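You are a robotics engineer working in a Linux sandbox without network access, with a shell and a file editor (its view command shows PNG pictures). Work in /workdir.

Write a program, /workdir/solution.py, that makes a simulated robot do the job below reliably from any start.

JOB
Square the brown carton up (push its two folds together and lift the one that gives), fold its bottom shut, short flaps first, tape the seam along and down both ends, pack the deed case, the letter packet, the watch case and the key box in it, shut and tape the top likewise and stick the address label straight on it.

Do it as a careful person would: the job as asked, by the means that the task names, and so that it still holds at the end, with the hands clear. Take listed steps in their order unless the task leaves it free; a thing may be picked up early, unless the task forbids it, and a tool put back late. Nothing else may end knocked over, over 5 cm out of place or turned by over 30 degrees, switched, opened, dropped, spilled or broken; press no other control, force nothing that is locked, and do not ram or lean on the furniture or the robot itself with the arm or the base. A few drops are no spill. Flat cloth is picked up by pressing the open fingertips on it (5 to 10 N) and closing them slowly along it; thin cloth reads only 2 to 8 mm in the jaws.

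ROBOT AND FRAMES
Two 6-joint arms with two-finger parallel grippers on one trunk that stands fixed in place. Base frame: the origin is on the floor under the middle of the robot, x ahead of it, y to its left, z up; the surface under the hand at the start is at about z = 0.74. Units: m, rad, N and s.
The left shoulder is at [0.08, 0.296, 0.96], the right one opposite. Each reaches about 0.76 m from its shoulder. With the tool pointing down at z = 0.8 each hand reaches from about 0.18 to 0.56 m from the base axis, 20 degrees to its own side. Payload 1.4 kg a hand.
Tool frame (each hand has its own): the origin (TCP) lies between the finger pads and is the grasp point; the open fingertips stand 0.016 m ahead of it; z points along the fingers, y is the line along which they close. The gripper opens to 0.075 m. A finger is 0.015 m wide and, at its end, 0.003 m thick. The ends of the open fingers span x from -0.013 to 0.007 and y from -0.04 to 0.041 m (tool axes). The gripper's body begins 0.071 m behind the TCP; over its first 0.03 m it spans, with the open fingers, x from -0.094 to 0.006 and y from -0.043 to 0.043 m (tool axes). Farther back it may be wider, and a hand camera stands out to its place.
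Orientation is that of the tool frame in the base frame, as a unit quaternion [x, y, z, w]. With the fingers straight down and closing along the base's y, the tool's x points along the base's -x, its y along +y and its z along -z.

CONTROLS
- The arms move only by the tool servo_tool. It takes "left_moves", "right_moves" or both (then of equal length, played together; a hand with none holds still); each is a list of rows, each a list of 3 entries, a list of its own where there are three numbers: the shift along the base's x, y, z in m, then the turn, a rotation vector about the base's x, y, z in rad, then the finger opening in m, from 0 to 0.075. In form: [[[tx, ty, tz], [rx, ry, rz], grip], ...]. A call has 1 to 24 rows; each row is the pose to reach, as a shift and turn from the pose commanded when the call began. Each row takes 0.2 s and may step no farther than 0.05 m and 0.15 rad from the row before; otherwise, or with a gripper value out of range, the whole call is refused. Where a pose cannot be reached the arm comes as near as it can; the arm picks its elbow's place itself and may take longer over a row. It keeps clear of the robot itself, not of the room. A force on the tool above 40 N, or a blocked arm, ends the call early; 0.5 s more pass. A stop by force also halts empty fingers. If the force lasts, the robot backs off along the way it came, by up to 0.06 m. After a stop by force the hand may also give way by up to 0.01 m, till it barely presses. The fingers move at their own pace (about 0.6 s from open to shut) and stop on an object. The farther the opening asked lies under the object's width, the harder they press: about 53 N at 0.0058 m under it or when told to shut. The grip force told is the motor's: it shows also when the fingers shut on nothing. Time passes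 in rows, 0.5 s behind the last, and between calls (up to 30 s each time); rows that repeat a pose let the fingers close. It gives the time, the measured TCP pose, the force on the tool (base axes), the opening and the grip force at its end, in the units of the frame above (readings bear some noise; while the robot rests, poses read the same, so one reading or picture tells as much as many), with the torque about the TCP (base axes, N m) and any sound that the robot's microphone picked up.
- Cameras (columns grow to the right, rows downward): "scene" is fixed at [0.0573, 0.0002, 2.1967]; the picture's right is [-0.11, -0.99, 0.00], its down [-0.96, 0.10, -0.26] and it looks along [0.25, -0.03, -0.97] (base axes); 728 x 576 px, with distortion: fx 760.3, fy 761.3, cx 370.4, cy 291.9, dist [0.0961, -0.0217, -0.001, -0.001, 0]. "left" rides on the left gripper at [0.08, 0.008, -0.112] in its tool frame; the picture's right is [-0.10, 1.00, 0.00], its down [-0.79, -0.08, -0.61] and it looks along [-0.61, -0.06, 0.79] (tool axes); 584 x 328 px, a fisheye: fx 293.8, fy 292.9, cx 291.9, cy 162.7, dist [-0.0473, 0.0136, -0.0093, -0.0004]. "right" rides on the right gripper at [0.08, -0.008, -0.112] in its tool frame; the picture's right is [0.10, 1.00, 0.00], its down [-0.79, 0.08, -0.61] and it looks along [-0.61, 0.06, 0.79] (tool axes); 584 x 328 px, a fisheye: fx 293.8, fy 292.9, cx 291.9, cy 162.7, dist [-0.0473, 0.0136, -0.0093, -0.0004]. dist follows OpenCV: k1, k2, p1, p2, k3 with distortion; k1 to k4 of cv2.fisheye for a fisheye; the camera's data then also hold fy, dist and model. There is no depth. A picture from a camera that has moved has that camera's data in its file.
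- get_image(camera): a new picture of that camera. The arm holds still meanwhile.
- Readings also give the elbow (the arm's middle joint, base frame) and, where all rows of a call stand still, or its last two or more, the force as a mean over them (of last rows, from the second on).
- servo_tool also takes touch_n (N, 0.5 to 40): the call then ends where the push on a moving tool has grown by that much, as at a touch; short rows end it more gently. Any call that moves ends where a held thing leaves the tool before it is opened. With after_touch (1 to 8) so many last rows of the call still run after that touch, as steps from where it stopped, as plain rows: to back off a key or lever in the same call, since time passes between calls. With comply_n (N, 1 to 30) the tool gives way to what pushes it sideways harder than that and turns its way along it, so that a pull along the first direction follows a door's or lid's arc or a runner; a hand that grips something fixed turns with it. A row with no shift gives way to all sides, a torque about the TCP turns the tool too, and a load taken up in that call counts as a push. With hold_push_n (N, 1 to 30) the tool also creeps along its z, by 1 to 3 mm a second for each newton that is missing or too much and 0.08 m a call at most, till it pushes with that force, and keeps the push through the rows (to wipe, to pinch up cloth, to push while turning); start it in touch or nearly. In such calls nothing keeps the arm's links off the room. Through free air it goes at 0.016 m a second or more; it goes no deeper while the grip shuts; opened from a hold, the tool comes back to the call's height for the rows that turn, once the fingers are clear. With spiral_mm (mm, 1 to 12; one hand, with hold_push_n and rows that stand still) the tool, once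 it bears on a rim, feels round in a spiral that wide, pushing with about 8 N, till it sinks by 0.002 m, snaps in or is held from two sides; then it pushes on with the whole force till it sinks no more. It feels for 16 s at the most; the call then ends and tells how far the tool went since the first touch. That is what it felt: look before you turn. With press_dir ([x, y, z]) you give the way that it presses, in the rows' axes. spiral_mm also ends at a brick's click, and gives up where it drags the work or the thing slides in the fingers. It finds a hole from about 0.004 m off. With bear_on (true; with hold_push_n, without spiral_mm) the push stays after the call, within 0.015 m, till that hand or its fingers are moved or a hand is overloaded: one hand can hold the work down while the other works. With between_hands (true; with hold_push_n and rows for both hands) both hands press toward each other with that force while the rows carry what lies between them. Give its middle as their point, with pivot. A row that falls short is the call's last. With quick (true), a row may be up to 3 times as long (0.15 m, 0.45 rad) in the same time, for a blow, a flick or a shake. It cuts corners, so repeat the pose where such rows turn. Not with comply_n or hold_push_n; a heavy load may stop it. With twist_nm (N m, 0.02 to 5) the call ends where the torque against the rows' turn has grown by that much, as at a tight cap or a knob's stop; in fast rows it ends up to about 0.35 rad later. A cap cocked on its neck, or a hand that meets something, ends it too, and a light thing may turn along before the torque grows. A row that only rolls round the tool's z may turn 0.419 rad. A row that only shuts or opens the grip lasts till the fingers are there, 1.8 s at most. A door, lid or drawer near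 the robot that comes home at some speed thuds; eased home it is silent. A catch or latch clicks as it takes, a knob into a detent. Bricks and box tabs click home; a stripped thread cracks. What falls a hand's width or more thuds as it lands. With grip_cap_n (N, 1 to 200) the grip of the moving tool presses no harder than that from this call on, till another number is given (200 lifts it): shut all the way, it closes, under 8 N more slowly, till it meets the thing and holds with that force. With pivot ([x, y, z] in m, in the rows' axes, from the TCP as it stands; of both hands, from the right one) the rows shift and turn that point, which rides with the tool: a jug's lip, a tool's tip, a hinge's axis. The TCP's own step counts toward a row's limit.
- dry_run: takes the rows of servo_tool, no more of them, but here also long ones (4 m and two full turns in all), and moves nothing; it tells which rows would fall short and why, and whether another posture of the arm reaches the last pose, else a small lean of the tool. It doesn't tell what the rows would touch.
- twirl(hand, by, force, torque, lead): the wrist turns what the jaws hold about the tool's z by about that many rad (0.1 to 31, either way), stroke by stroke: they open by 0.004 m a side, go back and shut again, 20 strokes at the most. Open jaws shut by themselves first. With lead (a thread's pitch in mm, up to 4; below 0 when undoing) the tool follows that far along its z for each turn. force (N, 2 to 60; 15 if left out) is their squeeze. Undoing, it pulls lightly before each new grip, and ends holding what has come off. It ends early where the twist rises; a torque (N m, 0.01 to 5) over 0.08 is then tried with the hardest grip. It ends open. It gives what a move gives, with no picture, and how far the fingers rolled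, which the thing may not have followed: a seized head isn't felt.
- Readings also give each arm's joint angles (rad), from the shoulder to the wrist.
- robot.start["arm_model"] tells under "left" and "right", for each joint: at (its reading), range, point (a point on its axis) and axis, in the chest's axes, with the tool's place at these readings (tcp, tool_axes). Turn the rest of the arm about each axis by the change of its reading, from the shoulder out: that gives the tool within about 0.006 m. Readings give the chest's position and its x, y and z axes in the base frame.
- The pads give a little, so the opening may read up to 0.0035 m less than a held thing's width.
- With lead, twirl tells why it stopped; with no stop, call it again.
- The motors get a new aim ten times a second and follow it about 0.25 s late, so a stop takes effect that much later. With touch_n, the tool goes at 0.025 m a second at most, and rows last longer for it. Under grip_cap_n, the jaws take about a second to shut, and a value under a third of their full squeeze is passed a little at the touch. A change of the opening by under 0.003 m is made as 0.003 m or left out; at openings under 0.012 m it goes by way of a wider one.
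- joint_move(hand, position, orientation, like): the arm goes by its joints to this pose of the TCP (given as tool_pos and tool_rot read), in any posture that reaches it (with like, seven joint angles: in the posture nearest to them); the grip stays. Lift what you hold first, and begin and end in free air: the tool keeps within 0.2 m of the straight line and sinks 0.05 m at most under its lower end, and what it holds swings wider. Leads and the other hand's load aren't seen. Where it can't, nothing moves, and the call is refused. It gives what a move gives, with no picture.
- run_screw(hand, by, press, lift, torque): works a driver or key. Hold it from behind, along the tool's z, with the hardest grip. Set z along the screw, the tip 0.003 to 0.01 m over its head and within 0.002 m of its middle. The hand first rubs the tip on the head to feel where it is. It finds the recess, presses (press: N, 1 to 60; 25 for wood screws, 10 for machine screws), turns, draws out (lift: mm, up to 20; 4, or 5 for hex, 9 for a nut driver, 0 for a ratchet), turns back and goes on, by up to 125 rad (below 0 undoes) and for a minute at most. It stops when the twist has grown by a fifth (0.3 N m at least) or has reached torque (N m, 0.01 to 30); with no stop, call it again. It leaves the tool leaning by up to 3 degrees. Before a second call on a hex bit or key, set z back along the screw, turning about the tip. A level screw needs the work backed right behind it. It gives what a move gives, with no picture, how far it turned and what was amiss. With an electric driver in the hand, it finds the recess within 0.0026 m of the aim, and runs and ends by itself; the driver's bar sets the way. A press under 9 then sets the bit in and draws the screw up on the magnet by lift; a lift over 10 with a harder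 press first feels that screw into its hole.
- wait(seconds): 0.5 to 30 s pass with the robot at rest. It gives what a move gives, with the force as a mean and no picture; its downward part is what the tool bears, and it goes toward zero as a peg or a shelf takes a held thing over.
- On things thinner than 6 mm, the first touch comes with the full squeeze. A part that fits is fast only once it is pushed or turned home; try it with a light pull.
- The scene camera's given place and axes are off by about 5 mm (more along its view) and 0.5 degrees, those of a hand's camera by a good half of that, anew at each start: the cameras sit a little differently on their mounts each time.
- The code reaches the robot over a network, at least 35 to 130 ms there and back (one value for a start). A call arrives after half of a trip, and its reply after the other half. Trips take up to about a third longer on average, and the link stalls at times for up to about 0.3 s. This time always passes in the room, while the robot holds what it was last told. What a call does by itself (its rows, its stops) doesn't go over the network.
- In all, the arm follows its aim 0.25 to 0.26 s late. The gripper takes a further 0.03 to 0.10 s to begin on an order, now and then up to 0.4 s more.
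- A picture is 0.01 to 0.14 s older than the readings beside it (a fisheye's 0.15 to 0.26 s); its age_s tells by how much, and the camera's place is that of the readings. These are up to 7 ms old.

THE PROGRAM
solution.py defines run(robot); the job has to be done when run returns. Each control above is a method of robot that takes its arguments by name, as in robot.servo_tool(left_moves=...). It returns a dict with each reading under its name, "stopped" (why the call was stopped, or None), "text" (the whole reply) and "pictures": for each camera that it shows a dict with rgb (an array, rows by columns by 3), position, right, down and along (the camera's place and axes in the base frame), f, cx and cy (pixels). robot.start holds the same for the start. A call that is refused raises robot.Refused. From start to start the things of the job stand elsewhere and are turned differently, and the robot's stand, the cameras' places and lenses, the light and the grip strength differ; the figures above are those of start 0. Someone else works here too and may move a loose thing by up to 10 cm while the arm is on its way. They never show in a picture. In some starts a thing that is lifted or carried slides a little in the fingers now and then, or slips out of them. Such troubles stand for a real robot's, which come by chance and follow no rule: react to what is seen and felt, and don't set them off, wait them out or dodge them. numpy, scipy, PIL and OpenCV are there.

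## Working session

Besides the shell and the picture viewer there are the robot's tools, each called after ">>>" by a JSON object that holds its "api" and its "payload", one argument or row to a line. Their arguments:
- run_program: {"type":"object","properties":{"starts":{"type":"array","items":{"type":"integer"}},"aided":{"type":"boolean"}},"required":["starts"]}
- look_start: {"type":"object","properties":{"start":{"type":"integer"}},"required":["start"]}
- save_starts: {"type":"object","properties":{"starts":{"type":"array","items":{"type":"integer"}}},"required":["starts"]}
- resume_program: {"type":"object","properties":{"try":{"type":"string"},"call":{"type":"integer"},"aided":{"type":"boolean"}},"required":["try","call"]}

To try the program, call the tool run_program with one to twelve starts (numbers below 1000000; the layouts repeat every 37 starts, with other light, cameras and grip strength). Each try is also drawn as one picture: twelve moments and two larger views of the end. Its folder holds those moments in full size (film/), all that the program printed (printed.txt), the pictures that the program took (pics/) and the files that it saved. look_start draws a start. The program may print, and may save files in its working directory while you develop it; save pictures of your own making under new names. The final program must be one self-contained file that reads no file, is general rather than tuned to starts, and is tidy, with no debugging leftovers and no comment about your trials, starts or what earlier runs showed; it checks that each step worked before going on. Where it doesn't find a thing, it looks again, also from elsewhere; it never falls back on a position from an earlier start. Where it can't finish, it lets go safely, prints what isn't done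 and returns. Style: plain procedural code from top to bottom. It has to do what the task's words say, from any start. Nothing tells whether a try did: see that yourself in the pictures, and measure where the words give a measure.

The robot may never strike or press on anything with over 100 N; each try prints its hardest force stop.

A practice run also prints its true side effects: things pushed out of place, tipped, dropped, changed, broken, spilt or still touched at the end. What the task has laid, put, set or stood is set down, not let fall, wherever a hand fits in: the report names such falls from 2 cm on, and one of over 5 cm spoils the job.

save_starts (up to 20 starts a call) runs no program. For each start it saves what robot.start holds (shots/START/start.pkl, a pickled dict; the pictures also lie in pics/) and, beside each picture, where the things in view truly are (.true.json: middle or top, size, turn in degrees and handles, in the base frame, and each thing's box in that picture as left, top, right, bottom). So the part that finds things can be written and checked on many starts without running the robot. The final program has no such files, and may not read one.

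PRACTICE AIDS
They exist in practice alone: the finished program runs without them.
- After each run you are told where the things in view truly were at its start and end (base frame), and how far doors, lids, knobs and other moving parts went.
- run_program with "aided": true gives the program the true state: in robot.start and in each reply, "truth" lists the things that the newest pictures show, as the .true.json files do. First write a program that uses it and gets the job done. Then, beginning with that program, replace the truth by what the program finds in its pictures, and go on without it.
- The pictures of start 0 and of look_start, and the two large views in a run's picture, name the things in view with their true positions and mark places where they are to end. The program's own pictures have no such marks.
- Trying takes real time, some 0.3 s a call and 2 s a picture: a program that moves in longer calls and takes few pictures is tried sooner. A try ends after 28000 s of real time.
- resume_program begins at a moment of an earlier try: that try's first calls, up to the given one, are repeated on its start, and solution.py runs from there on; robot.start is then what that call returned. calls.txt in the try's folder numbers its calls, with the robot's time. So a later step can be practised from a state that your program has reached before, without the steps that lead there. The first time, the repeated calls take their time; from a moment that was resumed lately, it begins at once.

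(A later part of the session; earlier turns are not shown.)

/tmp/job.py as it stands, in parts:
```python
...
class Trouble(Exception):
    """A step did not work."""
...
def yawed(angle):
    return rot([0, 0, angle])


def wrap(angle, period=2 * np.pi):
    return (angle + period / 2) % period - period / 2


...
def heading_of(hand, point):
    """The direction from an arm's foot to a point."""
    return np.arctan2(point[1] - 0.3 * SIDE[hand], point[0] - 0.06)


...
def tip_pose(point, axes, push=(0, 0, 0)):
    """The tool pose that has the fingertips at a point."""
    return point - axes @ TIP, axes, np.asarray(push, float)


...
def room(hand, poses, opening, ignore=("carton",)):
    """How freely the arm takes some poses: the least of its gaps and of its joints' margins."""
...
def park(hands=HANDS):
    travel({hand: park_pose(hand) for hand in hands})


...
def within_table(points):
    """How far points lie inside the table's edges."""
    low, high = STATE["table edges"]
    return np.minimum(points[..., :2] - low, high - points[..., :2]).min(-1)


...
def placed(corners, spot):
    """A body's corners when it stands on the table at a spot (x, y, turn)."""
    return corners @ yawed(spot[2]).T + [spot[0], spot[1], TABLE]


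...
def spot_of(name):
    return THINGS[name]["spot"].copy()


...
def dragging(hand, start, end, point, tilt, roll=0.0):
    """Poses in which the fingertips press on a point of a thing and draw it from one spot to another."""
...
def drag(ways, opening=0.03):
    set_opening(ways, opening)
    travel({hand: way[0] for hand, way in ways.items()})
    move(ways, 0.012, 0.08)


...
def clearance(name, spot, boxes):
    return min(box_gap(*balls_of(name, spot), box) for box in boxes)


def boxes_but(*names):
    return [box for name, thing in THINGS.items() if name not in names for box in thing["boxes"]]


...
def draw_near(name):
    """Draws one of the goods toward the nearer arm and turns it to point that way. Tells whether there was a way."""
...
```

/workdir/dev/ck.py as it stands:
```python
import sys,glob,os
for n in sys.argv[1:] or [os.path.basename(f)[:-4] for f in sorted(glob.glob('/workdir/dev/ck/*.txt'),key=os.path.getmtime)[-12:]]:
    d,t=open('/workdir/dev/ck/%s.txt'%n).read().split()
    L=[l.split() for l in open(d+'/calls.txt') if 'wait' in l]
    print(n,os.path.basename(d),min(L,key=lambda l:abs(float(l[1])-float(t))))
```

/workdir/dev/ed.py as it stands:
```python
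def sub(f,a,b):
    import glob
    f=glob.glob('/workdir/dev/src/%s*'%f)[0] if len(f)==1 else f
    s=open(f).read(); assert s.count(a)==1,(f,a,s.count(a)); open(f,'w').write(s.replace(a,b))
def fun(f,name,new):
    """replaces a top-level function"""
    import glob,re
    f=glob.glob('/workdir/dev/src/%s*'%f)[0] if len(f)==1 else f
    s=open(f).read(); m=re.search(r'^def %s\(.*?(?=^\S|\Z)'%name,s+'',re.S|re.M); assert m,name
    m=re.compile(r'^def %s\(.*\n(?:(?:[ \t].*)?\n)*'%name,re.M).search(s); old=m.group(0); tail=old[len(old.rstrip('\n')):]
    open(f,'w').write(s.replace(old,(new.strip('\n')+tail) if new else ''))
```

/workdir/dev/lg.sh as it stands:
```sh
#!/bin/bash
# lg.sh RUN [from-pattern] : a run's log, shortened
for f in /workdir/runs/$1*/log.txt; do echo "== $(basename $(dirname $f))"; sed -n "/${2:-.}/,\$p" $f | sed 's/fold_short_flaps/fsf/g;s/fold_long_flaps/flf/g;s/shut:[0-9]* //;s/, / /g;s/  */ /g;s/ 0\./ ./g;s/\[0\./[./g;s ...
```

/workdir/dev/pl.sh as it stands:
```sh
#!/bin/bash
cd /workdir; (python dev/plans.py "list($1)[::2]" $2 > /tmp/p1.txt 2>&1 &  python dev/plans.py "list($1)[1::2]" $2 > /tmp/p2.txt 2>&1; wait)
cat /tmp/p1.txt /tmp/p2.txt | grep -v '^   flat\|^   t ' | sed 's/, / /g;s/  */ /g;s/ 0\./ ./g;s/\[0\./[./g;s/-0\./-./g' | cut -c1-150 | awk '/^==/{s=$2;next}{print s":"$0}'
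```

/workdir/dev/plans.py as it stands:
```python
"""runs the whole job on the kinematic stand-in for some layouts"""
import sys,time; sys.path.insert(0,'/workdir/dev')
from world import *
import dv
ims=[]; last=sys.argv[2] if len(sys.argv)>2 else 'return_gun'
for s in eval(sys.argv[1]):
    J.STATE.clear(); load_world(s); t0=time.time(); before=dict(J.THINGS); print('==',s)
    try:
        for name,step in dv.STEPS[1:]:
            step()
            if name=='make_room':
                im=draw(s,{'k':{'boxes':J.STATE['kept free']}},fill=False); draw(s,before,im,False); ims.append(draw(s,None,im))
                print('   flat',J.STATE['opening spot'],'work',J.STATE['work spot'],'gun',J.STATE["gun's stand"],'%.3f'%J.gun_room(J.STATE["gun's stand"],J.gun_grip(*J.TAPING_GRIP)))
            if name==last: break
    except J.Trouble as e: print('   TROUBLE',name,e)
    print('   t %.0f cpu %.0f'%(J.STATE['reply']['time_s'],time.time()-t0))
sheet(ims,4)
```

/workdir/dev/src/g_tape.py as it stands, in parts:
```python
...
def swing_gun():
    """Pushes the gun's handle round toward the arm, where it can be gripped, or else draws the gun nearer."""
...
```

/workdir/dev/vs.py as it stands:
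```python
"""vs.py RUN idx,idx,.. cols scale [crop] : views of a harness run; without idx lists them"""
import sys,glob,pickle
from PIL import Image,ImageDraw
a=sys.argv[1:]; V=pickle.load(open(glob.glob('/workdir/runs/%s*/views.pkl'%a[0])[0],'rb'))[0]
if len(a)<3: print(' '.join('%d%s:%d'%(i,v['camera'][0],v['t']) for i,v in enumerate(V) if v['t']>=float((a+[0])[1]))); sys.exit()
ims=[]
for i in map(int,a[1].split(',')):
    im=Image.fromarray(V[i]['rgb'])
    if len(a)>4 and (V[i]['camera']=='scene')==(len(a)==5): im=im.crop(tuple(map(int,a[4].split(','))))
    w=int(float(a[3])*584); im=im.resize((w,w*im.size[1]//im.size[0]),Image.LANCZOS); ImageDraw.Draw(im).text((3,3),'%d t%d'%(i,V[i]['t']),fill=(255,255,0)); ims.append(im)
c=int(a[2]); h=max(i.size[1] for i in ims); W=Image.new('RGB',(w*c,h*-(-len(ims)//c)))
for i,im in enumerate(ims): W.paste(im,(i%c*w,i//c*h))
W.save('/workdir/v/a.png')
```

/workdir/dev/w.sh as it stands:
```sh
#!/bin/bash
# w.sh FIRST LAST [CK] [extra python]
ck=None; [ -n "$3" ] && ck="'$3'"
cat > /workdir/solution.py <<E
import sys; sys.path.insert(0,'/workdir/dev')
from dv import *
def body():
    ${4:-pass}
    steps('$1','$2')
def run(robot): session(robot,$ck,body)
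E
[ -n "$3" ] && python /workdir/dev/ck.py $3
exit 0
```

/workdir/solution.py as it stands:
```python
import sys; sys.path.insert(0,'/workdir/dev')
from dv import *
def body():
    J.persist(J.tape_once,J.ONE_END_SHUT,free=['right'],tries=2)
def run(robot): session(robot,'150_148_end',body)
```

>>> {"api": "resume_program", "payload": {
  "try": "150_start148",
  "call": 277,
  "aided": true
}}

```text
start 148: the program ran to its end; ended at 521 s after 31 calls; force stops 0; side effects: cp carton back bottom is still touched; cp carton front bottom is still touched; picture: runs/151_start148/film.png
truly, at the start (base frame, m): brown carton middle [0.411, 0.104, 0.742], turned -74.0 degrees; deed case middle [0.387, -0.517, 0.758], turned -169.0 degrees; brown carton inside top [0.368, 0.091, 0.823], turned -74.0 degrees; letter packet middle [0.272, 0.271, 0.752], turned -82.0 degrees; watch case middle [0.51, 0.415, 0.756], turned 96.0 degrees; key box middle [0.396, 0.359, 0.753], turned 18.0 degrees; address label middle [0.615, 0.321, 0.815], turned -112.0 degrees; brown carton left wall middle [0.4, 0.142, 0.748], turned to 2.0 degrees (shut 90.0, open 0.0); brown carton back bottom flap middle [0.367, -0.075, 0.751], turned to 0.0 degrees (shut 90.0, open 0.0); brown carton left bottom flap middle [0.315, 0.118, 0.748], turned to 0.0 degrees (shut 90.0, open 0.0); brown carton left top flap middle [0.484, 0.166, 0.748], turned to 0.0 degrees (shut 90.0, open 0.0); brown carton front bottom flap middle [0.323, 0.079, 0.742], turned to 0.0 degrees (shut 90.0, open 0.0); brown carton back wall middle [0.454, -0.05, 0.751], turned to 178.0 degrees (shut 90.0, open 0.0); brown carton front top flap middle [0.498, 0.129, 0.742], turned to 0.0 degrees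 (shut 90.0, open 0.0); label feeder middle [0.639, 0.311, 0.777], turned -112.0 degrees; brown carton back top flap middle [0.542, -0.025, 0.751], turned to 0.0 degrees (shut 90.0, open 0.0)
truly, at the end (base frame, m): brown carton middle [0.486, 0.004, 0.871], turned 92.0 degrees; deed case middle [0.386, -0.517, 0.758], turned -168.0 degrees; brown carton inside top [0.405, 0.002, 0.916], turned 92.0 degrees; letter packet middle [0.283, 0.354, 0.752], turned -81.0 degrees; watch case middle [0.51, 0.415, 0.756], turned 96.0 degrees; key box middle [0.396, 0.359, 0.753], turned 18.0 degrees; address label middle [0.615, 0.321, 0.815], turned -112.0 degrees; brown carton right bottom flap middle [0.401, 0.087, 0.912], turned to 98.9 degrees (shut 90.0, open 0.0); brown carton back bottom flap middle [0.363, 0.007, 0.922], turned to 90.3 degrees (shut 90.0, open 0.0); brown carton front bottom flap middle [0.446, 0.003, 0.922], turned to 90.3 degrees (shut 90.0, open 0.0); brown carton back wall middle [0.323, 0.006, 0.871], turned to 92.2 degrees (shut 90.0, open 0.0); brown carton left bottom flap middle [0.408, -0.076, 0.918], turned to 90.0 degrees (shut 90.0, open 0.0); brown carton back top flap middle [0.322, 0.006, 0.78], turned to -1.0 degrees (shut 90.0, open 0.0); brown carton front top flap middle [0.485, 0.004, 0.78], turned to 1.9 degrees (shut 90.0, open 0.0); brown carton left wall middle [0.408, -0.117, 0.871], turned to 87.8 degrees (shut 90.0, open 0.0); brown carton left top flap middle [0.408, -0.117, 0.784], turned to -1.0 degrees (shut 90.0, open 0.0)
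truly, parts that move: brown carton left wall turns from 90 (shut) to 0 (open) degrees: 2 at the start, 2 to 92.8 on the way, 87.8 at the end; brown carton back bottom flap turns from 90 (shut) to 0 (open) degrees: 0 at the start, -3 to 90.3 on the way, 90.3 at the end; brown carton left bottom flap turns from 90 (shut) to 0 (open) degrees: 0 at the start, -11.4 to 95.3 on the way, 90 at the end; brown carton left top flap turns from 90 (shut) to 0 (open) degrees: 0 at the start, -1 to 0 on the way, -1 at the end; brown carton front bottom flap turns from 90 (shut) to 0 (open) degrees: 0 at the start, -1.4 to 90.3 on the way, 90.3 at the end; brown carton back wall turns from 90 (shut) to 0 (open) degrees: 178 at the start, 87.3 to 178 on the way, 92.2 at the end; brown carton front top flap turns from 90 (shut) to 0 (open) degrees: 0 at the start, -5 to 6.6 on the way, 1.9 at the end; brown carton back top flap turns from 90 (shut) to 0 (open) degrees: 0 at the start, -1.1 to 6.2 on the way, -1 at the end
  !! t513 tape_once the gun lies out of reach tape_once:1729 move_gun:1691 swing_gun:1620
  !! t520 tape_once the gun lies out of reach tape_once:1729 move_gun:1691 swing_gun:1620
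FAILED t520 Trouble('the gun lies out of reach') body:4 tape_once:1729 move_gun:1691 swing_gun:1620
```

```bash
cd /workdir && dev/lg.sh 151_start148 | grep -v "roll\|carton t" | head -50
```

```text
== 151_start148
 find gun scene [ .714 -.592 -2.531] .78 err None
 draw gun [ .714 -.592 -2.531] (array([-.091 .041 . ]) (0.6 1.9))
 find gun scene [ .64 -.562 -2.591] .79 err None
 draw gun [ .64 -.562 -2.591] (array([-.1 -.007 . ]) (0.45 0))
 find gun scene [ .566 -.572 -2.562] .80 err None
 WARN {('r' 'gun'): (-.029 15 22)} body:4 tape_once:1729 move_gun:1691 swing_gun:1617 drag:1152
 find gun scene [ .558 -.587 3.312] .78 err None
 WARN {('r' 'gun'): (-.029 12 22)} body:4 tape_once:1729 move_gun:1691 swing_gun:1617 drag:1152
 find gun scene [ .555 -.63 2.997] .76 err None
 draw gun [ .555 -.63 2.997] False
 !! t513 tape_once the gun lies out of reach tape_once:1729 move_gun:1691 swing_gun:1620
 find gun scene [ .554 -.634 2.992] .76 err None
 draw gun [ .554 -.634 2.992] False
 !! t520 tape_once the gun lies out of reach tape_once:1729 move_gun:1691 swing_gun:1620
FAILED t520 Trouble('the gun lies out of reach') body:4 tape_once:1729 move_gun:1691 swing_gun:1620
end C [.486 .004 .871] yaw 92.0 tilt 90 | I [.405 .002 .916] | babo 90 | bato -1 | frbo 90 | frto 2 | lebo 90 | leto -1 | lewa 88 | ribo 99
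```

```bash
cd /workdir && python3 dev/vs.py 151_start148; python3 dev/vs.py 151_start148 0,1,2,3,4,5 3 .9
```

```text
0s:458 1s:472 2s:485 3s:499 4s:512 5s:519 6s:519
```

View /workdir/v/a.png

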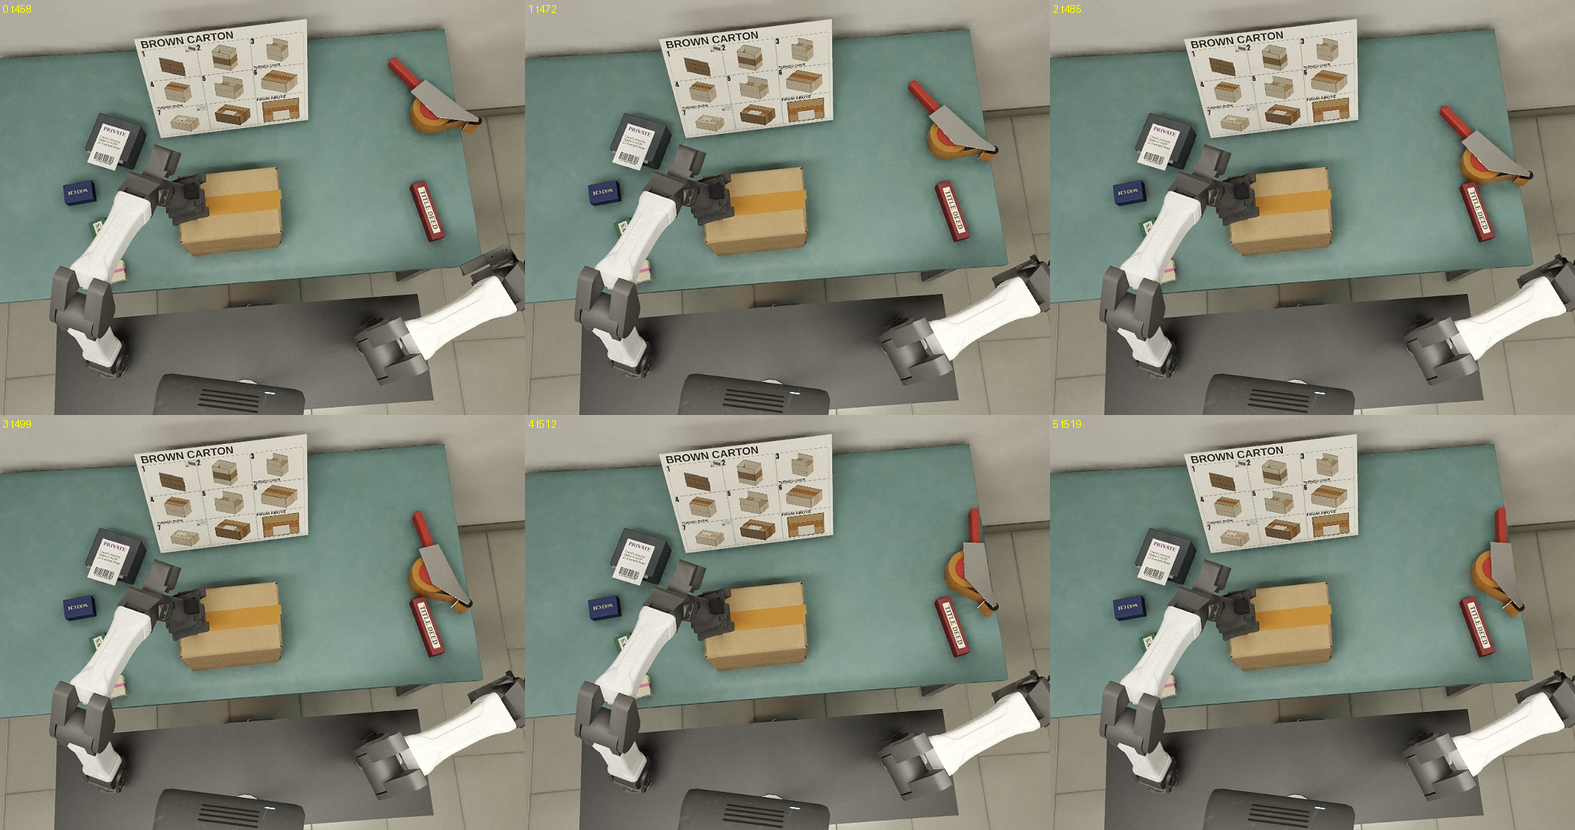

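```bash
cd /workdir && cat > /tmp/e.py <<'E'
import sys; sys.path.insert(0,'/workdir/dev')
from ed import *
fun('h','draw_near','''def draw_near(name, free=HANDS):
    """Draws a loose thing toward the nearer arm, and turns one of the goods to point that way. Tells whether there was a way."""
    spot, body = spot_of(name), THINGS[name]["body"]
    hand, point = free[-1 if spot[1] < 0 else 0], np.r_[body.mean(0)[:2], body[:, 2].max()]
    heading = heading_of(hand, spot)
    off = wrap(spot[2] - heading, np.pi) * (name in GOODS)

    def gain(end):
        return (spot - end) @ yawed(heading) @ X + 0.07 * abs(end[2] - spot[2]) + min(0.15, within_table(end))

    strokes = itertools.product((0.1, 0.06, 0.03, 0.015), (1, 0.7, 0.4, 0), (0, 0.5, -0.5, 1, -1))
    ends = [spot - length * yawed(heading + aside) @ X - share * off * Z for length, share, aside in strokes]
    for end in sorted(ends, key=gain, reverse=True):
        if within_table(end) < 0.045 or clearance(name, end, boxes_but(name)) < 0.012:
            continue
        for tilt, roll in [posture for posture in DRAWING_POSTURES if end[2] == spot[2] or not posture[1]]:
            way = dragging(hand, spot, end, point, tilt, roll)
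            if room(hand, way, 0.015, [name]) > 0.005:
                park(set(free) - {hand})
                drag({hand: way}, 0 if roll else 0.015)
                return True
    return False
''')
fun('g','swing_gun','''def swing_gun():
    """Draws the gun nearer if its handle is far off, or else pushes the handle round to where it can be gripped."""
    start = spot_of("gun")
    off = wrap(start[2] - heading_of("right", start))
    if np.linalg.norm(placed(-0.1 * X, start)[:2] - [0.06, -0.3]) > 0.58 and draw_near("gun", ["right"]):
        return

    def at(turn, gap, above):
        point = placed(0.045 * X + yawed(turn) @ [-lever, np.sign(by) * gap - 0.017, above], start)
        return tip_pose(point, yawed(heading_of("right", point)) @ rot(-tilt * Y) @ DOWN)

    for by, lever, tilt in itertools.product(np.sign(off) * np.array([-0.9, -0.5, 0.5]), (0.16, 0.125), (0.2, 0.5, 0.8)):
        way = [at(0, 0.05, 0.08), at(0, 0.05, 0.022)] + [at(turn, 0.02, 0.022) for turn in np.linspace(0, by, 5)] + [at(by, 0.035, 0.08)]
        safe = within_table(placed(-0.06 * by * Y, start)) > min(0.08, within_table(start))
        if safe and min(room("right", way[:2], 0, ()), room("right", way, 0, ["gun"])) > 0:
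            drag({"right": way}, 0)
            return
    raise Trouble("the gun lies out of reach")
''')
E
python3 /tmp/e.py
```

```text
(no output)
```

>>> {"api": "resume_program", "payload": {
  "try": "150_start148",
  "call": 277,
  "aided": true
}}

```text
start 148: the program ran to its end; ended at 689 s after 115 calls; force stops 0; side effects: none; picture: runs/152_start148/film.png
truly, at the start (base frame, m): brown carton middle [0.411, 0.104, 0.742], turned -74.0 degrees; deed case middle [0.387, -0.517, 0.758], turned -169.0 degrees; brown carton inside top [0.368, 0.091, 0.823], turned -74.0 degrees; letter packet middle [0.272, 0.271, 0.752], turned -82.0 degrees; watch case middle [0.51, 0.415, 0.756], turned 96.0 degrees; key box middle [0.396, 0.359, 0.753], turned 18.0 degrees; address label middle [0.615, 0.321, 0.815], turned -112.0 degrees; brown carton left wall middle [0.4, 0.142, 0.748], turned to 2.0 degrees (shut 90.0, open 0.0); brown carton back bottom flap middle [0.367, -0.075, 0.751], turned to 0.0 degrees (shut 90.0, open 0.0); brown carton left bottom flap middle [0.315, 0.118, 0.748], turned to 0.0 degrees (shut 90.0, open 0.0); brown carton left top flap middle [0.484, 0.166, 0.748], turned to 0.0 degrees (shut 90.0, open 0.0); brown carton front bottom flap middle [0.323, 0.079, 0.742], turned to 0.0 degrees (shut 90.0, open 0.0); brown carton back wall middle [0.454, -0.05, 0.751], turned to 178.0 degrees (shut 90.0, open 0.0); brown carton front top flap middle [0.498, 0.129, 0.742], turned to 0.0 degrees (shut 90.0, open 0.0); label feeder middle [0.639, 0.311, 0.777], turned -112.0 degrees; brown carton back top flap middle [0.542, -0.025, 0.751], turned to 0.0 degrees (shut 90.0, open 0.0)
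truly, at the end (base frame, m): brown carton middle [0.486, 0.004, 0.871], turned 92.0 degrees; deed case middle [0.379, -0.516, 0.758], turned -167.0 degrees; brown carton inside top [0.404, 0.002, 0.916], turned 92.0 degrees; letter packet middle [0.283, 0.354, 0.752], turned -81.0 degrees; watch case middle [0.51, 0.415, 0.756], turned 96.0 degrees; key box middle [0.396, 0.359, 0.753], turned 18.0 degrees; address label middle [0.615, 0.321, 0.815], turned -112.0 degrees; brown carton left wall middle [0.407, -0.117, 0.871], turned to 87.6 degrees (shut 90.0, open 0.0); brown carton left bottom flap middle [0.408, -0.076, 0.918], turned to 90.0 degrees (shut 90.0, open 0.0); brown carton left top flap middle [0.407, -0.118, 0.784], turned to -0.9 degrees (shut 90.0, open 0.0); brown carton front bottom flap middle [0.445, 0.003, 0.922], turned to 90.3 degrees (shut 90.0, open 0.0); brown carton back bottom flap middle [0.363, 0.007, 0.922], turned to 90.3 degrees (shut 90.0, open 0.0); brown carton back wall middle [0.322, 0.006, 0.871], turned to 92.4 degrees (shut 90.0, open 0.0); brown carton back top flap middle [0.322, 0.006, 0.78], turned to -0.2 degrees (shut 90.0, open 0.0); brown carton right bottom flap middle [0.4, 0.086, 0.912], turned to 98.8 degrees (shut 90.0, open 0.0); brown carton right wall middle [0.4, 0.127, 0.871], turned to 87.6 degrees (shut 90.0, open 0.0)
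truly, parts that move: brown carton left wall turns from 90 (shut) to 0 (open) degrees: 2 at the start, 2 to 87.8 on the way, 87.6 at the end; brown carton back bottom flap turns from 90 (shut) to 0 (open) degrees: 0 at the start, 0 to 90.3 on the way, 90.3 at the end; brown carton left bottom flap turns from 90 (shut) to 0 (open) degrees: 0 at the start, 0 to 90 on the way, 90 at the end; brown carton left top flap turns from 90 (shut) to 0 (open) degrees: 0 at the start, -0.9 to 0 on the way, -0.9 at the end; brown carton front bottom flap turns from 90 (shut) to 0 (open) degrees: 0 at the start, 0 to 90.3 on the way, 90.3 at the end; brown carton back wall turns from 90 (shut) to 0 (open) degrees: 178 at the start, 92.2 to 178 on the way, 92.4 at the end; brown carton front top flap turns from 90 (shut) to 0 (open) degrees: 0 at the start, 0 to 0 on the way, 0 at the end; brown carton back top flap turns from 90 (shut) to 0 (open) degrees: 0 at the start, -2.5 to 0 on the way, -0.2 at the end
  !! t553 tape_once the gun does not lie where it was put tape_once:1731 move_gun:1705
# END t689
```

```bash
cd /workdir && dev/lg.sh 152_start148 | grep -v "roll\|carton t" | head -50
```

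```text
== 152_start148
 find gun scene [ .715 -.594 -2.53 ] .79 err None
 draw gun [ .715 -.594 -2.53 ] (array([-.06 .08 . ]) (0.6 1.9))
 find gun scene [ .651 -.556 3.27 ] .79 err None
 draw gun [ .651 -.556 3.27 ] (array([-.016 .099 . ]) (0.45 1.3))
 find gun scene [ .618 -.494 2.872] .75 err None
 draw gun [ .618 -.494 2.872] (array([-.067 .074 . ]) (0.2 -1.3))
 find gun scene [ .555 -.432 2.858] .71 err None
 draw gun [ .555 -.432 2.858] (array([-.097 .026 . ]) (0.2 0))
 find gun scene [ .479 -.416 2.869] .75 err None
 WARN {('r' 'gun'): (-.018 10 30)} body:4 tape_once:1731 move_gun:1693 swing_gun:1620 drag:1152
 find gun scene [ .445 -.421 1.998] .77 err None
 WARN {('r' 'gun'): (-.017 10 22)} body:4 tape_once:1731 move_gun:1693 swing_gun:1620 drag:1152
 find gun scene [ .472 -.43 2.632] .77 err None
 WARN {('r' 'gun'): (-.017 10 30)} body:4 tape_once:1731 move_gun:1693 swing_gun:1620 drag:1152
 !! t553 tape_once the gun does not lie where it was put tape_once:1731 move_gun:1705
 find gun scene [ .438 -.428 1.749] .76 err None
 find gun right [ .431 -.435 1.742] .73 err (array([-42. -17.]) -2)
 WARN {('r' 'deed case'): (-.015 0 3)} :4 tape_once:1731 move_gun:1692 right_gun:1653 take_gun:1494
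 find gun scene [ .567 -.452 -.398] .79 err None
 find gun right [ .56 -.462 -.436] .50 err (array([ -7. -18.]) -3)
 find gun scene [ .553 -.481 -1.647] .74 err None
 find gun scene [ .553 -.481 -1.647] .74 err None
 find gun right [ .549 -.493 -1.641] .65 err (array([ -9. -22.]) -1)
 grip (array([ .197 -.03 -. -.001]) np.float64(0.978756884343037) 1271)
 grip (array([ .197 -.031 -.001 -.001]) np.float64(0.97734375) 1280)
 NOTE t667 heard: snap
 share right tape 1.00
 share scene tape 1.00
# END t689
```

```bash
cd /workdir && (dev/pl.sh 'range(37)' > /tmp/p1.txt &  dev/pl.sh 'range(37,90)' tape1 > /tmp/p2.txt; wait); cat /tmp/p1.txt /tmp/p2.txt | grep 'TROUB\|!!\|WARN\|aside' | cut -c1-170 | head -30; dev/w.sh look_round return_gun
```

```text
39: WARN {('r' 'deed case'): (-.004 0 3)} make_room:2158 move_gun:1700 take_gun:1494
45: aside deed case [ .645 -.36 -3.054] False
45: aside deed case [ .645 -.36 -3.054] False
45: aside deed case [ .645 -.36 -3.054] False
51: aside key box [ .64 .001 -2.531] False
51: aside key box [ .64 .001 -2.531] False
51: aside key box [ .64 .001 -2.531] False
71: aside key box [ .667 .18 -1.99 ] False
71: aside key box [ .667 .18 -1.99 ] False
71: aside key box [ .667 .18 -1.99 ] False
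71: WARN {('r' 'gun')
81: aside deed case [ .544 -.451 .244] False
81: aside deed case [ .544 -.451 .244] False
83: aside key box [ .68 -.003 2.723] False
83: aside key box [ .663 -.028 2.723] False
83: aside key box [ .663 -.028 2.723] False
89: aside watch case [ .75 .252 -.908] False
89: aside watch case [.657 .311 .061] False
89: aside watch case [.657 .311 .061] False
34: aside key box [ .658 .178 -1.99 ] False
34: aside key box [ .658 .178 -1.99 ] False
34: aside key box [ .658 .178 -1.99 ] False
36:39: WARN {('r' 'deed case'): (-.004 0 3)} make_room:2158 move_gun:1700 take_gun:1494
36:45: aside deed case [ .645 -.36 -3.054] False
36:45: aside deed case [ .645 -.36 -3.054] False
36:45: aside deed case [ .645 -.36 -3.054] False
36:51: aside key box [ .64 .001 -2.531] False
36:51: aside key box [ .64 .001 -2.531] False
36:51: aside key box [ .64 .001 -2.531] False
36:71: aside key box [ .667 .18 -1.99 ] False
```

```bash
cd /workdir && cat dev/pl.sh; cat /tmp/p1.txt /tmp/p2.txt | grep 'TROUB\|!!' | cut -c1-170 | head; grep -c . /tmp/p1.txt /tmp/p2.txt
```

```text
#!/bin/bash
cd /workdir; (python dev/plans.py "list($1)[::2]" $2 > /tmp/p1.txt 2>&1 &  python dev/plans.py "list($1)[1::2]" $2 > /tmp/p2.txt 2>&1; wait)
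cat /tmp/p1.txt /tmp/p2.txt | grep -v '^   flat\|^   t ' | sed 's/, / /g;s/  */ /g;s/ 0\./ ./g;s/\[0\./[./g;s/-0\./-./g' | cut -c1-150 | awk '/^==/{s=$2;next}{print s":"$0}'
/tmp/p1.txt:798
/tmp/p2.txt:505
```

>>> {"api": "run_program", "payload": {
  "starts": [149,150,151,152,153,154,155,156],
  "aided": true
}}

```text
start 149: the program ran to its end; ended at 1018 s after 586 calls; force stops 0; side effects: none; picture: runs/153_start149/film.png
truly, at the start (base frame, m): brown carton middle [0.443, 0.077, 0.742], turned -102.0 degrees; deed case middle [0.572, -0.413, 0.758], turned 164.0 degrees; brown carton inside top [0.399, 0.086, 0.823], turned -102.0 degrees; letter packet middle [0.361, 0.34, 0.752], turned -49.0 degrees; watch case middle [0.501, 0.423, 0.756], turned 109.0 degrees; key box middle [0.5, 0.279, 0.753], turned 133.0 degrees; address label middle [0.632, 0.278, 0.815], turned -115.0 degrees; brown carton back bottom flap middle [0.32, -0.06, 0.751], turned to 0.0 degrees (shut 90.0, open 0.0); brown carton right bottom flap middle [0.315, -0.1, 0.745], turned to -0.0 degrees (shut 90.0, open 0.0); brown carton back wall middle [0.409, -0.079, 0.751], turned to 178.0 degrees (shut 90.0, open 0.0); brown carton front bottom flap middle [0.354, 0.096, 0.742], turned to 0.0 degrees (shut 90.0, open 0.0); brown carton left bottom flap middle [0.366, 0.135, 0.748], turned to 0.0 degrees (shut 90.0, open 0.0); brown carton left wall middle [0.452, 0.116, 0.748], turned to 2.0 degrees (shut 90.0, open 0.0); brown carton back top flap middle [0.498, -0.099, 0.751], turned to 0.0 degrees (shut 90.0, open 0.0); brown carton front top flap middle [0.532, 0.057, 0.742], turned to 0.0 degrees (shut 90.0, open 0.0); brown carton left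 top flap middle [0.537, 0.097, 0.748], turned to 0.0 degrees (shut 90.0, open 0.0)
truly, at the end (base frame, m): brown carton middle [0.496, 0.008, 0.792], turned -91.0 degrees; address label middle [0.434, 0.007, 0.845], turned 177.0 degrees
truly, parts that move: brown carton back bottom flap turns from 90 (shut) to 0 (open) degrees: 0 at the start, -2.7 to 90.3 on the way, 90.3 at the end; brown carton right bottom flap turns from 90 (shut) to 0 (open) degrees: -0 at the start, -0 to 172 on the way, 89.7 at the end; brown carton back wall turns from 90 (shut) to 0 (open) degrees: 178 at the start, 87.4 to 178 on the way, 92.2 at the end; brown carton front bottom flap turns from 90 (shut) to 0 (open) degrees: 0 at the start, -0.6 to 90.3 on the way, 90.2 at the end; brown carton left bottom flap turns from 90 (shut) to 0 (open) degrees: 0 at the start, -10.3 to 94.9 on the way, 89.7 at the end; brown carton left wall turns from 90 (shut) to 0 (open) degrees: 2 at the start, 2 to 92.6 on the way, 87.8 at the end; brown carton back top flap turns from 90 (shut) to 0 (open) degrees: 0 at the start, -1.8 to 90.3 on the way, 90.2 at the end; brown carton front top flap turns from 90 (shut) to 0 (open) degrees: 0 at the start, -2 to 90.3 on the way, 90.3 at the end
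# END t1018

start 150: the program ran to its end; ended at 1067 s after 612 calls; force stops 0; side effects: none; picture: runs/153_start150/film.png
truly, at the start (base frame, m): deed case middle [0.571, -0.465, 0.758], turned -89.0 degrees; brown carton inside top [0.425, 0.057, 0.823], turned -105.0 degrees; letter packet middle [0.454, 0.282, 0.752], turned -26.0 degrees; watch case middle [0.384, 0.458, 0.756], turned -155.0 degrees; key box middle [0.695, 0.185, 0.753], turned -110.0 degrees; address label middle [0.596, 0.388, 0.815], turned -121.0 degrees; brown carton back bottom flap middle [0.339, -0.086, 0.751], turned to 0.0 degrees (shut 90.0, open 0.0); brown carton right bottom flap middle [0.333, -0.126, 0.745], turned to -0.0 degrees (shut 90.0, open 0.0); brown carton back wall middle [0.428, -0.109, 0.751], turned to 178.0 degrees (shut 90.0, open 0.0); brown carton front bottom flap middle [0.379, 0.069, 0.742], turned to 0.0 degrees (shut 90.0, open 0.0); brown carton back top flap middle [0.516, -0.132, 0.751], turned to 0.0 degrees (shut 90.0, open 0.0); brown carton left bottom flap middle [0.393, 0.106, 0.748], turned to 0.0 degrees (shut 90.0, open 0.0); brown carton left wall middle [0.478, 0.085, 0.748], turned to 2.0 degrees (shut 90.0, open 0.0); brown carton front top flap middle [0.556, 0.023, 0.742], turned to 0.0 degrees (shut 90.0, open 0.0); brown carton left top flap middle [0.563, 0.063, 0.748], turned to 0.0 degrees (shut 90.0, open 0.0); red tape gun middle [0.573, -0.261, 0.769], turned 10.0 degrees
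truly, at the end (base frame, m): brown carton middle [0.481, 0.005, 0.792], turned -91.0 degrees; address label middle [0.435, -0.003, 0.845], turned 178.0 degrees
truly, parts that move: brown carton back bottom flap turns from 90 (shut) to 0 (open) degrees: 0 at the start, -2.8 to 90.3 on the way, 90 at the end; brown carton right bottom flap turns from 90 (shut) to 0 (open) degrees: -0 at the start, -0 to 172 on the way, 90 at the end; brown carton back wall turns from 90 (shut) to 0 (open) degrees: 178 at the start, 87.7 to 178 on the way, 92.4 at the end; brown carton front bottom flap turns from 90 (shut) to 0 (open) degrees: 0 at the start, -0.5 to 90.3 on the way, 90 at the end; brown carton back top flap turns from 90 (shut) to 0 (open) degrees: 0 at the start, -2.2 to 90.3 on the way, 90.2 at the end; brown carton left bottom flap turns from 90 (shut) to 0 (open) degrees: 0 at the start, -10.9 to 95.4 on the way, 89.7 at the end; brown carton left wall turns from 90 (shut) to 0 (open) degrees: 2 at the start, 2 to 92.3 on the way, 87.6 at the end; brown carton front top flap turns from 90 (shut) to 0 (open) degrees: 0 at the start, -3.7 to 90.3 on the way, 90.3 at the end
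# END t1067

start 151: the program ran to its end; ended at 1040 s after 583 calls; force stops 0; side effects: none; picture: runs/153_start151/film.png
truly, at the start (base frame, m): deed case middle [0.533, -0.534, 0.758], turned 45.0 degrees; brown carton inside top [0.43, 0.04, 0.823], turned -90.0 degrees; letter packet middle [0.381, 0.304, 0.752], turned -106.0 degrees; watch case middle [0.468, 0.435, 0.756], turned 67.0 degrees; key box middle [0.654, 0.092, 0.753], turned -161.0 degrees; address label middle [0.59, 0.28, 0.815], turned -90.0 degrees; brown carton back bottom flap middle [0.384, -0.12, 0.751], turned to 0.0 degrees (shut 90.0, open 0.0); brown carton front bottom flap middle [0.384, 0.04, 0.742], turned to 0.0 degrees (shut 90.0, open 0.0); brown carton left bottom flap middle [0.388, 0.08, 0.748], turned to 0.0 degrees (shut 90.0, open 0.0); brown carton back wall middle [0.475, -0.12, 0.751], turned to 178.0 degrees (shut 90.0, open 0.0); brown carton left wall middle [0.475, 0.08, 0.748], turned to 2.0 degrees (shut 90.0, open 0.0); brown carton back top flap middle [0.566, -0.12, 0.751], turned to 0.0 degrees (shut 90.0, open 0.0); brown carton left top flap middle [0.562, 0.08, 0.748], turned to 0.0 degrees (shut 90.0, open 0.0); brown carton front top flap middle [0.566, 0.04, 0.742], turned to 0.0 degrees (shut 90.0, open 0.0); label feeder middle [0.616, 0.28, 0.777], turned -90.0 degrees; red tape gun middle [0.504, -0.348, 0.769], turned 5.0 degrees
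truly, at the end (base frame, m): brown carton middle [0.498, -0.001, 0.792], turned -91.0 degrees; address label middle [0.45, -0.006, 0.845], turned 179.0 degrees
truly, parts that move: brown carton back bottom flap turns from 90 (shut) to 0 (open) degrees: 0 at the start, -2.9 to 90.3 on the way, 90 at the end; brown carton front bottom flap turns from 90 (shut) to 0 (open) degrees: 0 at the start, -0.4 to 90.3 on the way, 90 at the end; brown carton left bottom flap turns from 90 (shut) to 0 (open) degrees: 0 at the start, -10.5 to 98.6 on the way, 89.7 at the end; brown carton back wall turns from 90 (shut) to 0 (open) degrees: 178 at the start, 87 to 178 on the way, 92.2 at the end; brown carton left wall turns from 90 (shut) to 0 (open) degrees: 2 at the start, 2 to 93.1 on the way, 87.8 at the end; brown carton back top flap turns from 90 (shut) to 0 (open) degrees: 0 at the start, -2 to 90.3 on the way, 90.2 at the end; brown carton left top flap turns from 90 (shut) to 0 (open) degrees: 0 at the start, -0.8 to 172 on the way, 99.7 at the end; brown carton front top flap turns from 90 (shut) to 0 (open) degrees: 0 at the start, -3.6 to 90.3 on the way, 90.3 at the end
# END t1040

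start 152: the program ran to its end; ended at 1102 s after 628 calls; force stops 0; side effects: none; picture: runs/153_start152/film.png
truly, at the start (base frame, m): deed case middle [0.449, -0.537, 0.758], turned 128.0 degrees; brown carton inside top [0.43, 0.04, 0.823], turned -90.0 degrees; letter packet middle [0.463, 0.424, 0.752], turned -90.0 degrees; watch case middle [0.558, 0.398, 0.756], turned 126.0 degrees; key box middle [0.33, 0.316, 0.753], turned 23.0 degrees; address label middle [0.59, 0.28, 0.815], turned -90.0 degrees; red tape gun middle [0.504, -0.348, 0.769], turned 5.0 degrees; brown carton left bottom flap middle [0.388, 0.08, 0.748], turned to 0.0 degrees (shut 90.0, open 0.0); brown carton right bottom flap middle [0.388, -0.16, 0.745], turned to -0.0 degrees (shut 90.0, open 0.0); brown carton left wall middle [0.475, 0.08, 0.748], turned to 2.0 degrees (shut 90.0, open 0.0); brown carton front bottom flap middle [0.384, 0.04, 0.742], turned to 0.0 degrees (shut 90.0, open 0.0); label feeder middle [0.616, 0.28, 0.777], turned -90.0 degrees; brown carton back bottom flap middle [0.384, -0.12, 0.751], turned to 0.0 degrees (shut 90.0, open 0.0); brown carton left top flap middle [0.562, 0.08, 0.748], turned to 0.0 degrees (shut 90.0, open 0.0); brown carton back wall middle [0.475, -0.12, 0.751], turned to 178.0 degrees (shut 90.0, open 0.0); brown carton front top flap middle [0.566, 0.04, 0.742], turned to 0.0 degrees (shut 90.0, open 0.0)
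truly, at the end (base frame, m): brown carton middle [0.482, -0.003, 0.792], turned -91.0 degrees; address label middle [0.435, -0.008, 0.845], turned 179.0 degrees
truly, parts that move: brown carton left bottom flap turns from 90 (shut) to 0 (open) degrees: 0 at the start, -10.9 to 94 on the way, 89.7 at the end; brown carton right bottom flap turns from 90 (shut) to 0 (open) degrees: -0 at the start, -0 to 171.4 on the way, 89.7 at the end; brown carton left wall turns from 90 (shut) to 0 (open) degrees: 2 at the start, 2 to 92.3 on the way, 88.9 at the end; brown carton front bottom flap turns from 90 (shut) to 0 (open) degrees: 0 at the start, -1 to 90.3 on the way, 90 at the end; brown carton back bottom flap turns from 90 (shut) to 0 (open) degrees: 0 at the start, -2.8 to 90.3 on the way, 90 at the end; brown carton left top flap turns from 90 (shut) to 0 (open) degrees: 0 at the start, -0.9 to 172 on the way, 99.8 at the end; brown carton back wall turns from 90 (shut) to 0 (open) degrees: 178 at the start, 87.7 to 178 on the way, 91.1 at the end; brown carton front top flap turns from 90 (shut) to 0 (open) degrees: 0 at the start, -3.1 to 90.3 on the way, 90.3 at the end
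# END t1102

start 153: the program ran to its end; ended at 1007 s after 573 calls; force stops 0; side effects: none; picture: runs/153_start153/film.png
truly, at the start (base frame, m): brown carton middle [0.324, 0.049, 0.742], turned -73.0 degrees; deed case middle [0.342, -0.482, 0.758], turned -20.0 degrees; brown carton inside top [0.281, 0.036, 0.823], turned -73.0 degrees; letter packet middle [0.328, 0.337, 0.752], turned 70.0 degrees; watch case middle [0.454, 0.481, 0.756], turned -164.0 degrees; key box middle [0.46, 0.266, 0.753], turned -80.0 degrees; address label middle [0.559, 0.338, 0.815], turned -99.0 degrees; brown carton back bottom flap middle [0.283, -0.13, 0.751], turned to 0.0 degrees (shut 90.0, open 0.0); brown carton front bottom flap middle [0.236, 0.023, 0.742], turned to 0.0 degrees (shut 90.0, open 0.0); brown carton left bottom flap middle [0.228, 0.062, 0.748], turned to 0.0 degrees (shut 90.0, open 0.0); brown carton back wall middle [0.37, -0.104, 0.751], turned to 178.0 degrees (shut 90.0, open 0.0); brown carton left wall middle [0.312, 0.088, 0.748], turned to 2.0 degrees (shut 90.0, open 0.0); brown carton back top flap middle [0.457, -0.077, 0.751], turned to 0.0 degrees (shut 90.0, open 0.0); brown carton front top flap middle [0.411, 0.076, 0.742], turned to 0.0 degrees (shut 90.0, open 0.0); brown carton left top flap middle [0.396, 0.113, 0.748], turned to 0.0 degrees (shut 90.0, open 0.0); red tape gun middle [0.407, -0.306, 0.769], turned -16.0 degrees
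truly, at the end (base frame, m): brown carton middle [0.494, 0.0, 0.792], turned -93.0 degrees; address label middle [0.44, -0.003, 0.845], turned 178.0 degrees; red tape gun middle [0.407, -0.31, 0.769], turned -18.0 degrees
truly, parts that move: brown carton back bottom flap turns from 90 (shut) to 0 (open) degrees: 0 at the start, -3.2 to 90.4 on the way, 90 at the end; brown carton front bottom flap turns from 90 (shut) to 0 (open) degrees: 0 at the start, -0.4 to 90.3 on the way, 90 at the end; brown carton left bottom flap turns from 90 (shut) to 0 (open) degrees: 0 at the start, -12.1 to 103.1 on the way, 89.7 at the end; brown carton back wall turns from 90 (shut) to 0 (open) degrees: 178 at the start, 87.7 to 178 on the way, 91.8 at the end; brown carton left wall turns from 90 (shut) to 0 (open) degrees: 2 at the start, 2 to 92.3 on the way, 88.2 at the end; brown carton back top flap turns from 90 (shut) to 0 (open) degrees: 0 at the start, -1.1 to 90.4 on the way, 90.2 at the end; brown carton front top flap turns from 90 (shut) to 0 (open) degrees: 0 at the start, -3 to 90.4 on the way, 90.3 at the end; brown carton left top flap turns from 90 (shut) to 0 (open) degrees: 0 at the start, -1.1 to 172 on the way, 99.6 at the end
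# END t1007

start 154: the program ran to its end; ended at 1089 s after 624 calls; force stops 1, the hardest at 45 N; side effects: none; picture: runs/153_start154/film.png
truly, at the start (base frame, m): brown carton middle [0.491, -0.001, 0.742], turned -72.0 degrees; deed case middle [0.507, -0.528, 0.758], turned -158.0 degrees; brown carton inside top [0.448, -0.015, 0.823], turned -72.0 degrees; letter packet middle [0.335, 0.188, 0.752], turned -65.0 degrees; watch case middle [0.513, 0.418, 0.756], turned 107.0 degrees; key box middle [0.456, 0.288, 0.753], turned 99.0 degrees; address label middle [0.63, 0.279, 0.815], turned -112.0 degrees; brown carton front bottom flap middle [0.404, -0.029, 0.742], turned to 0.0 degrees (shut 90.0, open 0.0); brown carton back bottom flap middle [0.453, -0.181, 0.751], turned to 0.0 degrees (shut 90.0, open 0.0); brown carton left bottom flap middle [0.395, 0.011, 0.748], turned to 0.0 degrees (shut 90.0, open 0.0); brown carton left wall middle [0.478, 0.037, 0.748], turned to 2.0 degrees (shut 90.0, open 0.0); brown carton back wall middle [0.54, -0.153, 0.751], turned to 178.0 degrees (shut 90.0, open 0.0); brown carton front top flap middle [0.578, 0.027, 0.742], turned to 0.0 degrees (shut 90.0, open 0.0); brown carton left top flap middle [0.562, 0.064, 0.748], turned to 0.0 degrees (shut 90.0, open 0.0); brown carton back top flap middle [0.626, -0.125, 0.751], turned to 0.0 degrees (shut 90.0, open 0.0); red tape gun middle [0.534, -0.359, 0.769], turned 16.0 degrees
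truly, at the end (base frame, m): brown carton middle [0.49, -0.001, 0.792], turned -92.0 degrees; address label middle [0.441, 0.001, 0.845], turned 178.0 degrees
truly, parts that move: brown carton front bottom flap turns from 90 (shut) to 0 (open) degrees: 0 at the start, -0.5 to 90.3 on the way, 90 at the end; brown carton back bottom flap turns from 90 (shut) to 0 (open) degrees: 0 at the start, -2.6 to 90.3 on the way, 90 at the end; brown carton left bottom flap turns from 90 (shut) to 0 (open) degrees: 0 at the start, -11.1 to 98.6 on the way, 89.7 at the end; brown carton left wall turns from 90 (shut) to 0 (open) degrees: 2 at the start, 2 to 92.5 on the way, 87.8 at the end; brown carton back wall turns from 90 (shut) to 0 (open) degrees: 178 at the start, 87.5 to 178 on the way, 92.2 at the end; brown carton front top flap turns from 90 (shut) to 0 (open) degrees: 0 at the start, -4.9 to 90.3 on the way, 90.3 at the end; brown carton left top flap turns from 90 (shut) to 0 (open) degrees: 0 at the start, -0.8 to 172 on the way, 99.6 at the end; brown carton back top flap turns from 90 (shut) to 0 (open) degrees: 0 at the start, -0.8 to 90.4 on the way, 90.3 at the end
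  !! t559 pack_one stopped in row 4 (left hand): the force on the tool passed its limit at 45 N (the readings are from after the stop); the commanded pose is no
# END t1088

start 155: the program ran to its end; ended at 1208 s after 689 calls; force stops 0; side effects: none; picture: runs/153_start155/film.png
truly, at the start (base frame, m): brown carton middle [0.482, 0.15, 0.742], turned -69.0 degrees; deed case middle [0.534, -0.458, 0.758], turned 14.0 degrees; brown carton inside top [0.44, 0.134, 0.823], turned -69.0 degrees; letter packet middle [0.465, 0.372, 0.752], turned 34.0 degrees; watch case middle [0.445, 0.5, 0.756], turned -46.0 degrees; key box middle [0.639, 0.29, 0.753], turned 50.0 degrees; address label middle [0.732, 0.355, 0.815], turned -85.0 degrees; brown carton back bottom flap middle [0.453, -0.032, 0.751], turned to 0.0 degrees (shut 90.0, open 0.0); brown carton front bottom flap middle [0.396, 0.118, 0.742], turned to 0.0 degrees (shut 90.0, open 0.0); brown carton left bottom flap middle [0.386, 0.157, 0.748], turned to 0.0 degrees (shut 90.0, open 0.0); brown carton left wall middle [0.468, 0.188, 0.748], turned to 2.0 degrees (shut 90.0, open 0.0); brown carton back wall middle [0.538, 0.001, 0.751], turned to 178.0 degrees (shut 90.0, open 0.0); brown carton left top flap middle [0.549, 0.219, 0.748], turned to 0.0 degrees (shut 90.0, open 0.0); brown carton front top flap middle [0.567, 0.183, 0.742], turned to 0.0 degrees (shut 90.0, open 0.0); brown carton back top flap middle [0.624, 0.033, 0.751], turned to 0.0 degrees (shut 90.0, open 0.0); red tape gun middle [0.596, -0.216, 0.769], turned 21.0 degrees
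truly, at the end (base frame, m): address label middle [0.42, 0.045, 0.816], turned -111.0 degrees; label feeder middle [0.443, 0.036, 0.777], turned -112.0 degrees; red tape gun middle [0.379, -0.431, 0.769], turned 51.0 degrees
truly, parts that move: brown carton back bottom flap turns from 90 (shut) to 0 (open) degrees: 0 at the start, -2.7 to 90.3 on the way, 90 at the end; brown carton front bottom flap turns from 90 (shut) to 0 (open) degrees: 0 at the start, -0.7 to 90.3 on the way, 90 at the end; brown carton left bottom flap turns from 90 (shut) to 0 (open) degrees: 0 at the start, -11.2 to 103.8 on the way, 89.7 at the end; brown carton left wall turns from 90 (shut) to 0 (open) degrees: 2 at the start, 2 to 93 on the way, 87.6 at the end; brown carton back wall turns from 90 (shut) to 0 (open) degrees: 178 at the start, 87 to 178 on the way, 92.4 at the end; brown carton left top flap turns from 90 (shut) to 0 (open) degrees: 0 at the start, -0.9 to 172 on the way, 100.3 at the end; brown carton front top flap turns from 90 (shut) to 0 (open) degrees: 0 at the start, -7.4 to 90.3 on the way, 90.3 at the end; brown carton back top flap turns from 90 (shut) to 0 (open) degrees: 0 at the start, -0.7 to 90.4 on the way, 90.3 at the end
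  !! t803 tape_once a thing has slipped out of the right hand tape_once:1742 travel:391 send:240
  !! t837 tape_once a thing has slipped out of the right hand tape_once:1731 move_gun:1700 take_gun:1494 send:240
  !! t870 tape_once the gun is gone tape_once:1731 move_gun:1700 take_gun:1485 expect:959
  !! t1121 <lambda> the feeder has been moved take_label:2056 expect:964
FAILED t1208 Trouble('the carton is not to be seen as it should stand') body:5 steps:243 stick_label:2088 locate_carton:789

start 156: the program ran to its end; ended at 1166 s after 669 calls; force stops 1, the hardest at 43 N; side effects: none; picture: runs/153_start156/film.png
truly, at the start (base frame, m): deed case middle [0.641, -0.36, 0.758], turned -175.0 degrees; brown carton inside top [0.451, 0.209, 0.823], turned -103.0 degrees; letter packet middle [0.402, 0.409, 0.752], turned -43.0 degrees; watch case middle [0.617, 0.595, 0.756], turned -44.0 degrees; key box middle [0.425, 0.534, 0.753], turned -173.0 degrees; address label middle [0.694, 0.437, 0.815], turned -107.0 degrees; brown carton right bottom flap middle [0.364, 0.024, 0.745], turned to -0.0 degrees (shut 90.0, open 0.0); brown carton back bottom flap middle [0.37, 0.064, 0.751], turned to 0.0 degrees (shut 90.0, open 0.0); brown carton back wall middle [0.459, 0.043, 0.751], turned to 178.0 degrees (shut 90.0, open 0.0); brown carton left bottom flap middle [0.419, 0.258, 0.748], turned to 0.0 degrees (shut 90.0, open 0.0); brown carton front bottom flap middle [0.406, 0.22, 0.742], turned to 0.0 degrees (shut 90.0, open 0.0); brown carton left wall middle [0.504, 0.238, 0.748], turned to 2.0 degrees (shut 90.0, open 0.0); brown carton back top flap middle [0.548, 0.023, 0.751], turned to 0.0 degrees (shut 90.0, open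 0.0); red tape gun middle [0.558, -0.172, 0.769], turned 12.0 degrees; brown carton left top flap middle [0.589, 0.218, 0.748], turned to 0.0 degrees (shut 90.0, open 0.0); brown carton front top flap middle [0.584, 0.178, 0.742], turned to 0.0 degrees (shut 90.0, open 0.0)
truly, at the end (base frame, m): brown carton middle [0.505, 0.035, 0.792], turned -92.0 degrees; address label middle [0.451, 0.035, 0.845], turned 178.0 degrees
truly, parts that move: brown carton right bottom flap turns from 90 (shut) to 0 (open) degrees: -0 at the start, -0 to 172 on the way, 89.7 at the end; brown carton back bottom flap turns from 90 (shut) to 0 (open) degrees: 0 at the start, -2.7 to 90.3 on the way, 90 at the end; brown carton back wall turns from 90 (shut) to 0 (open) degrees: 178 at the start, 87.7 to 178 on the way, 92.4 at the end; brown carton left bottom flap turns from 90 (shut) to 0 (open) degrees: 0 at the start, -11.1 to 103.5 on the way, 89.7 at the end; brown carton front bottom flap turns from 90 (shut) to 0 (open) degrees: 0 at the start, -0.5 to 90.3 on the way, 90 at the end; brown carton left wall turns from 90 (shut) to 0 (open) degrees: 2 at the start, 2 to 92.3 on the way, 87.6 at the end; brown carton back top flap turns from 90 (shut) to 0 (open) degrees: 0 at the start, 0 to 90.3 on the way, 90.2 at the end; brown carton left top flap turns from 90 (shut) to 0 (open) degrees: 0 at the start, -0.9 to 172 on the way, 99.6 at the end
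  !! t434 tape_once a thing has slipped out of the right hand tape_once:1741 take_gun:1494 send:240
  !! t637 pack_one stopped in row 4 (left hand): the force on the tool passed its limit at 43 N (the readings are from after the stop); the commanded pose is no
# END t1166
```

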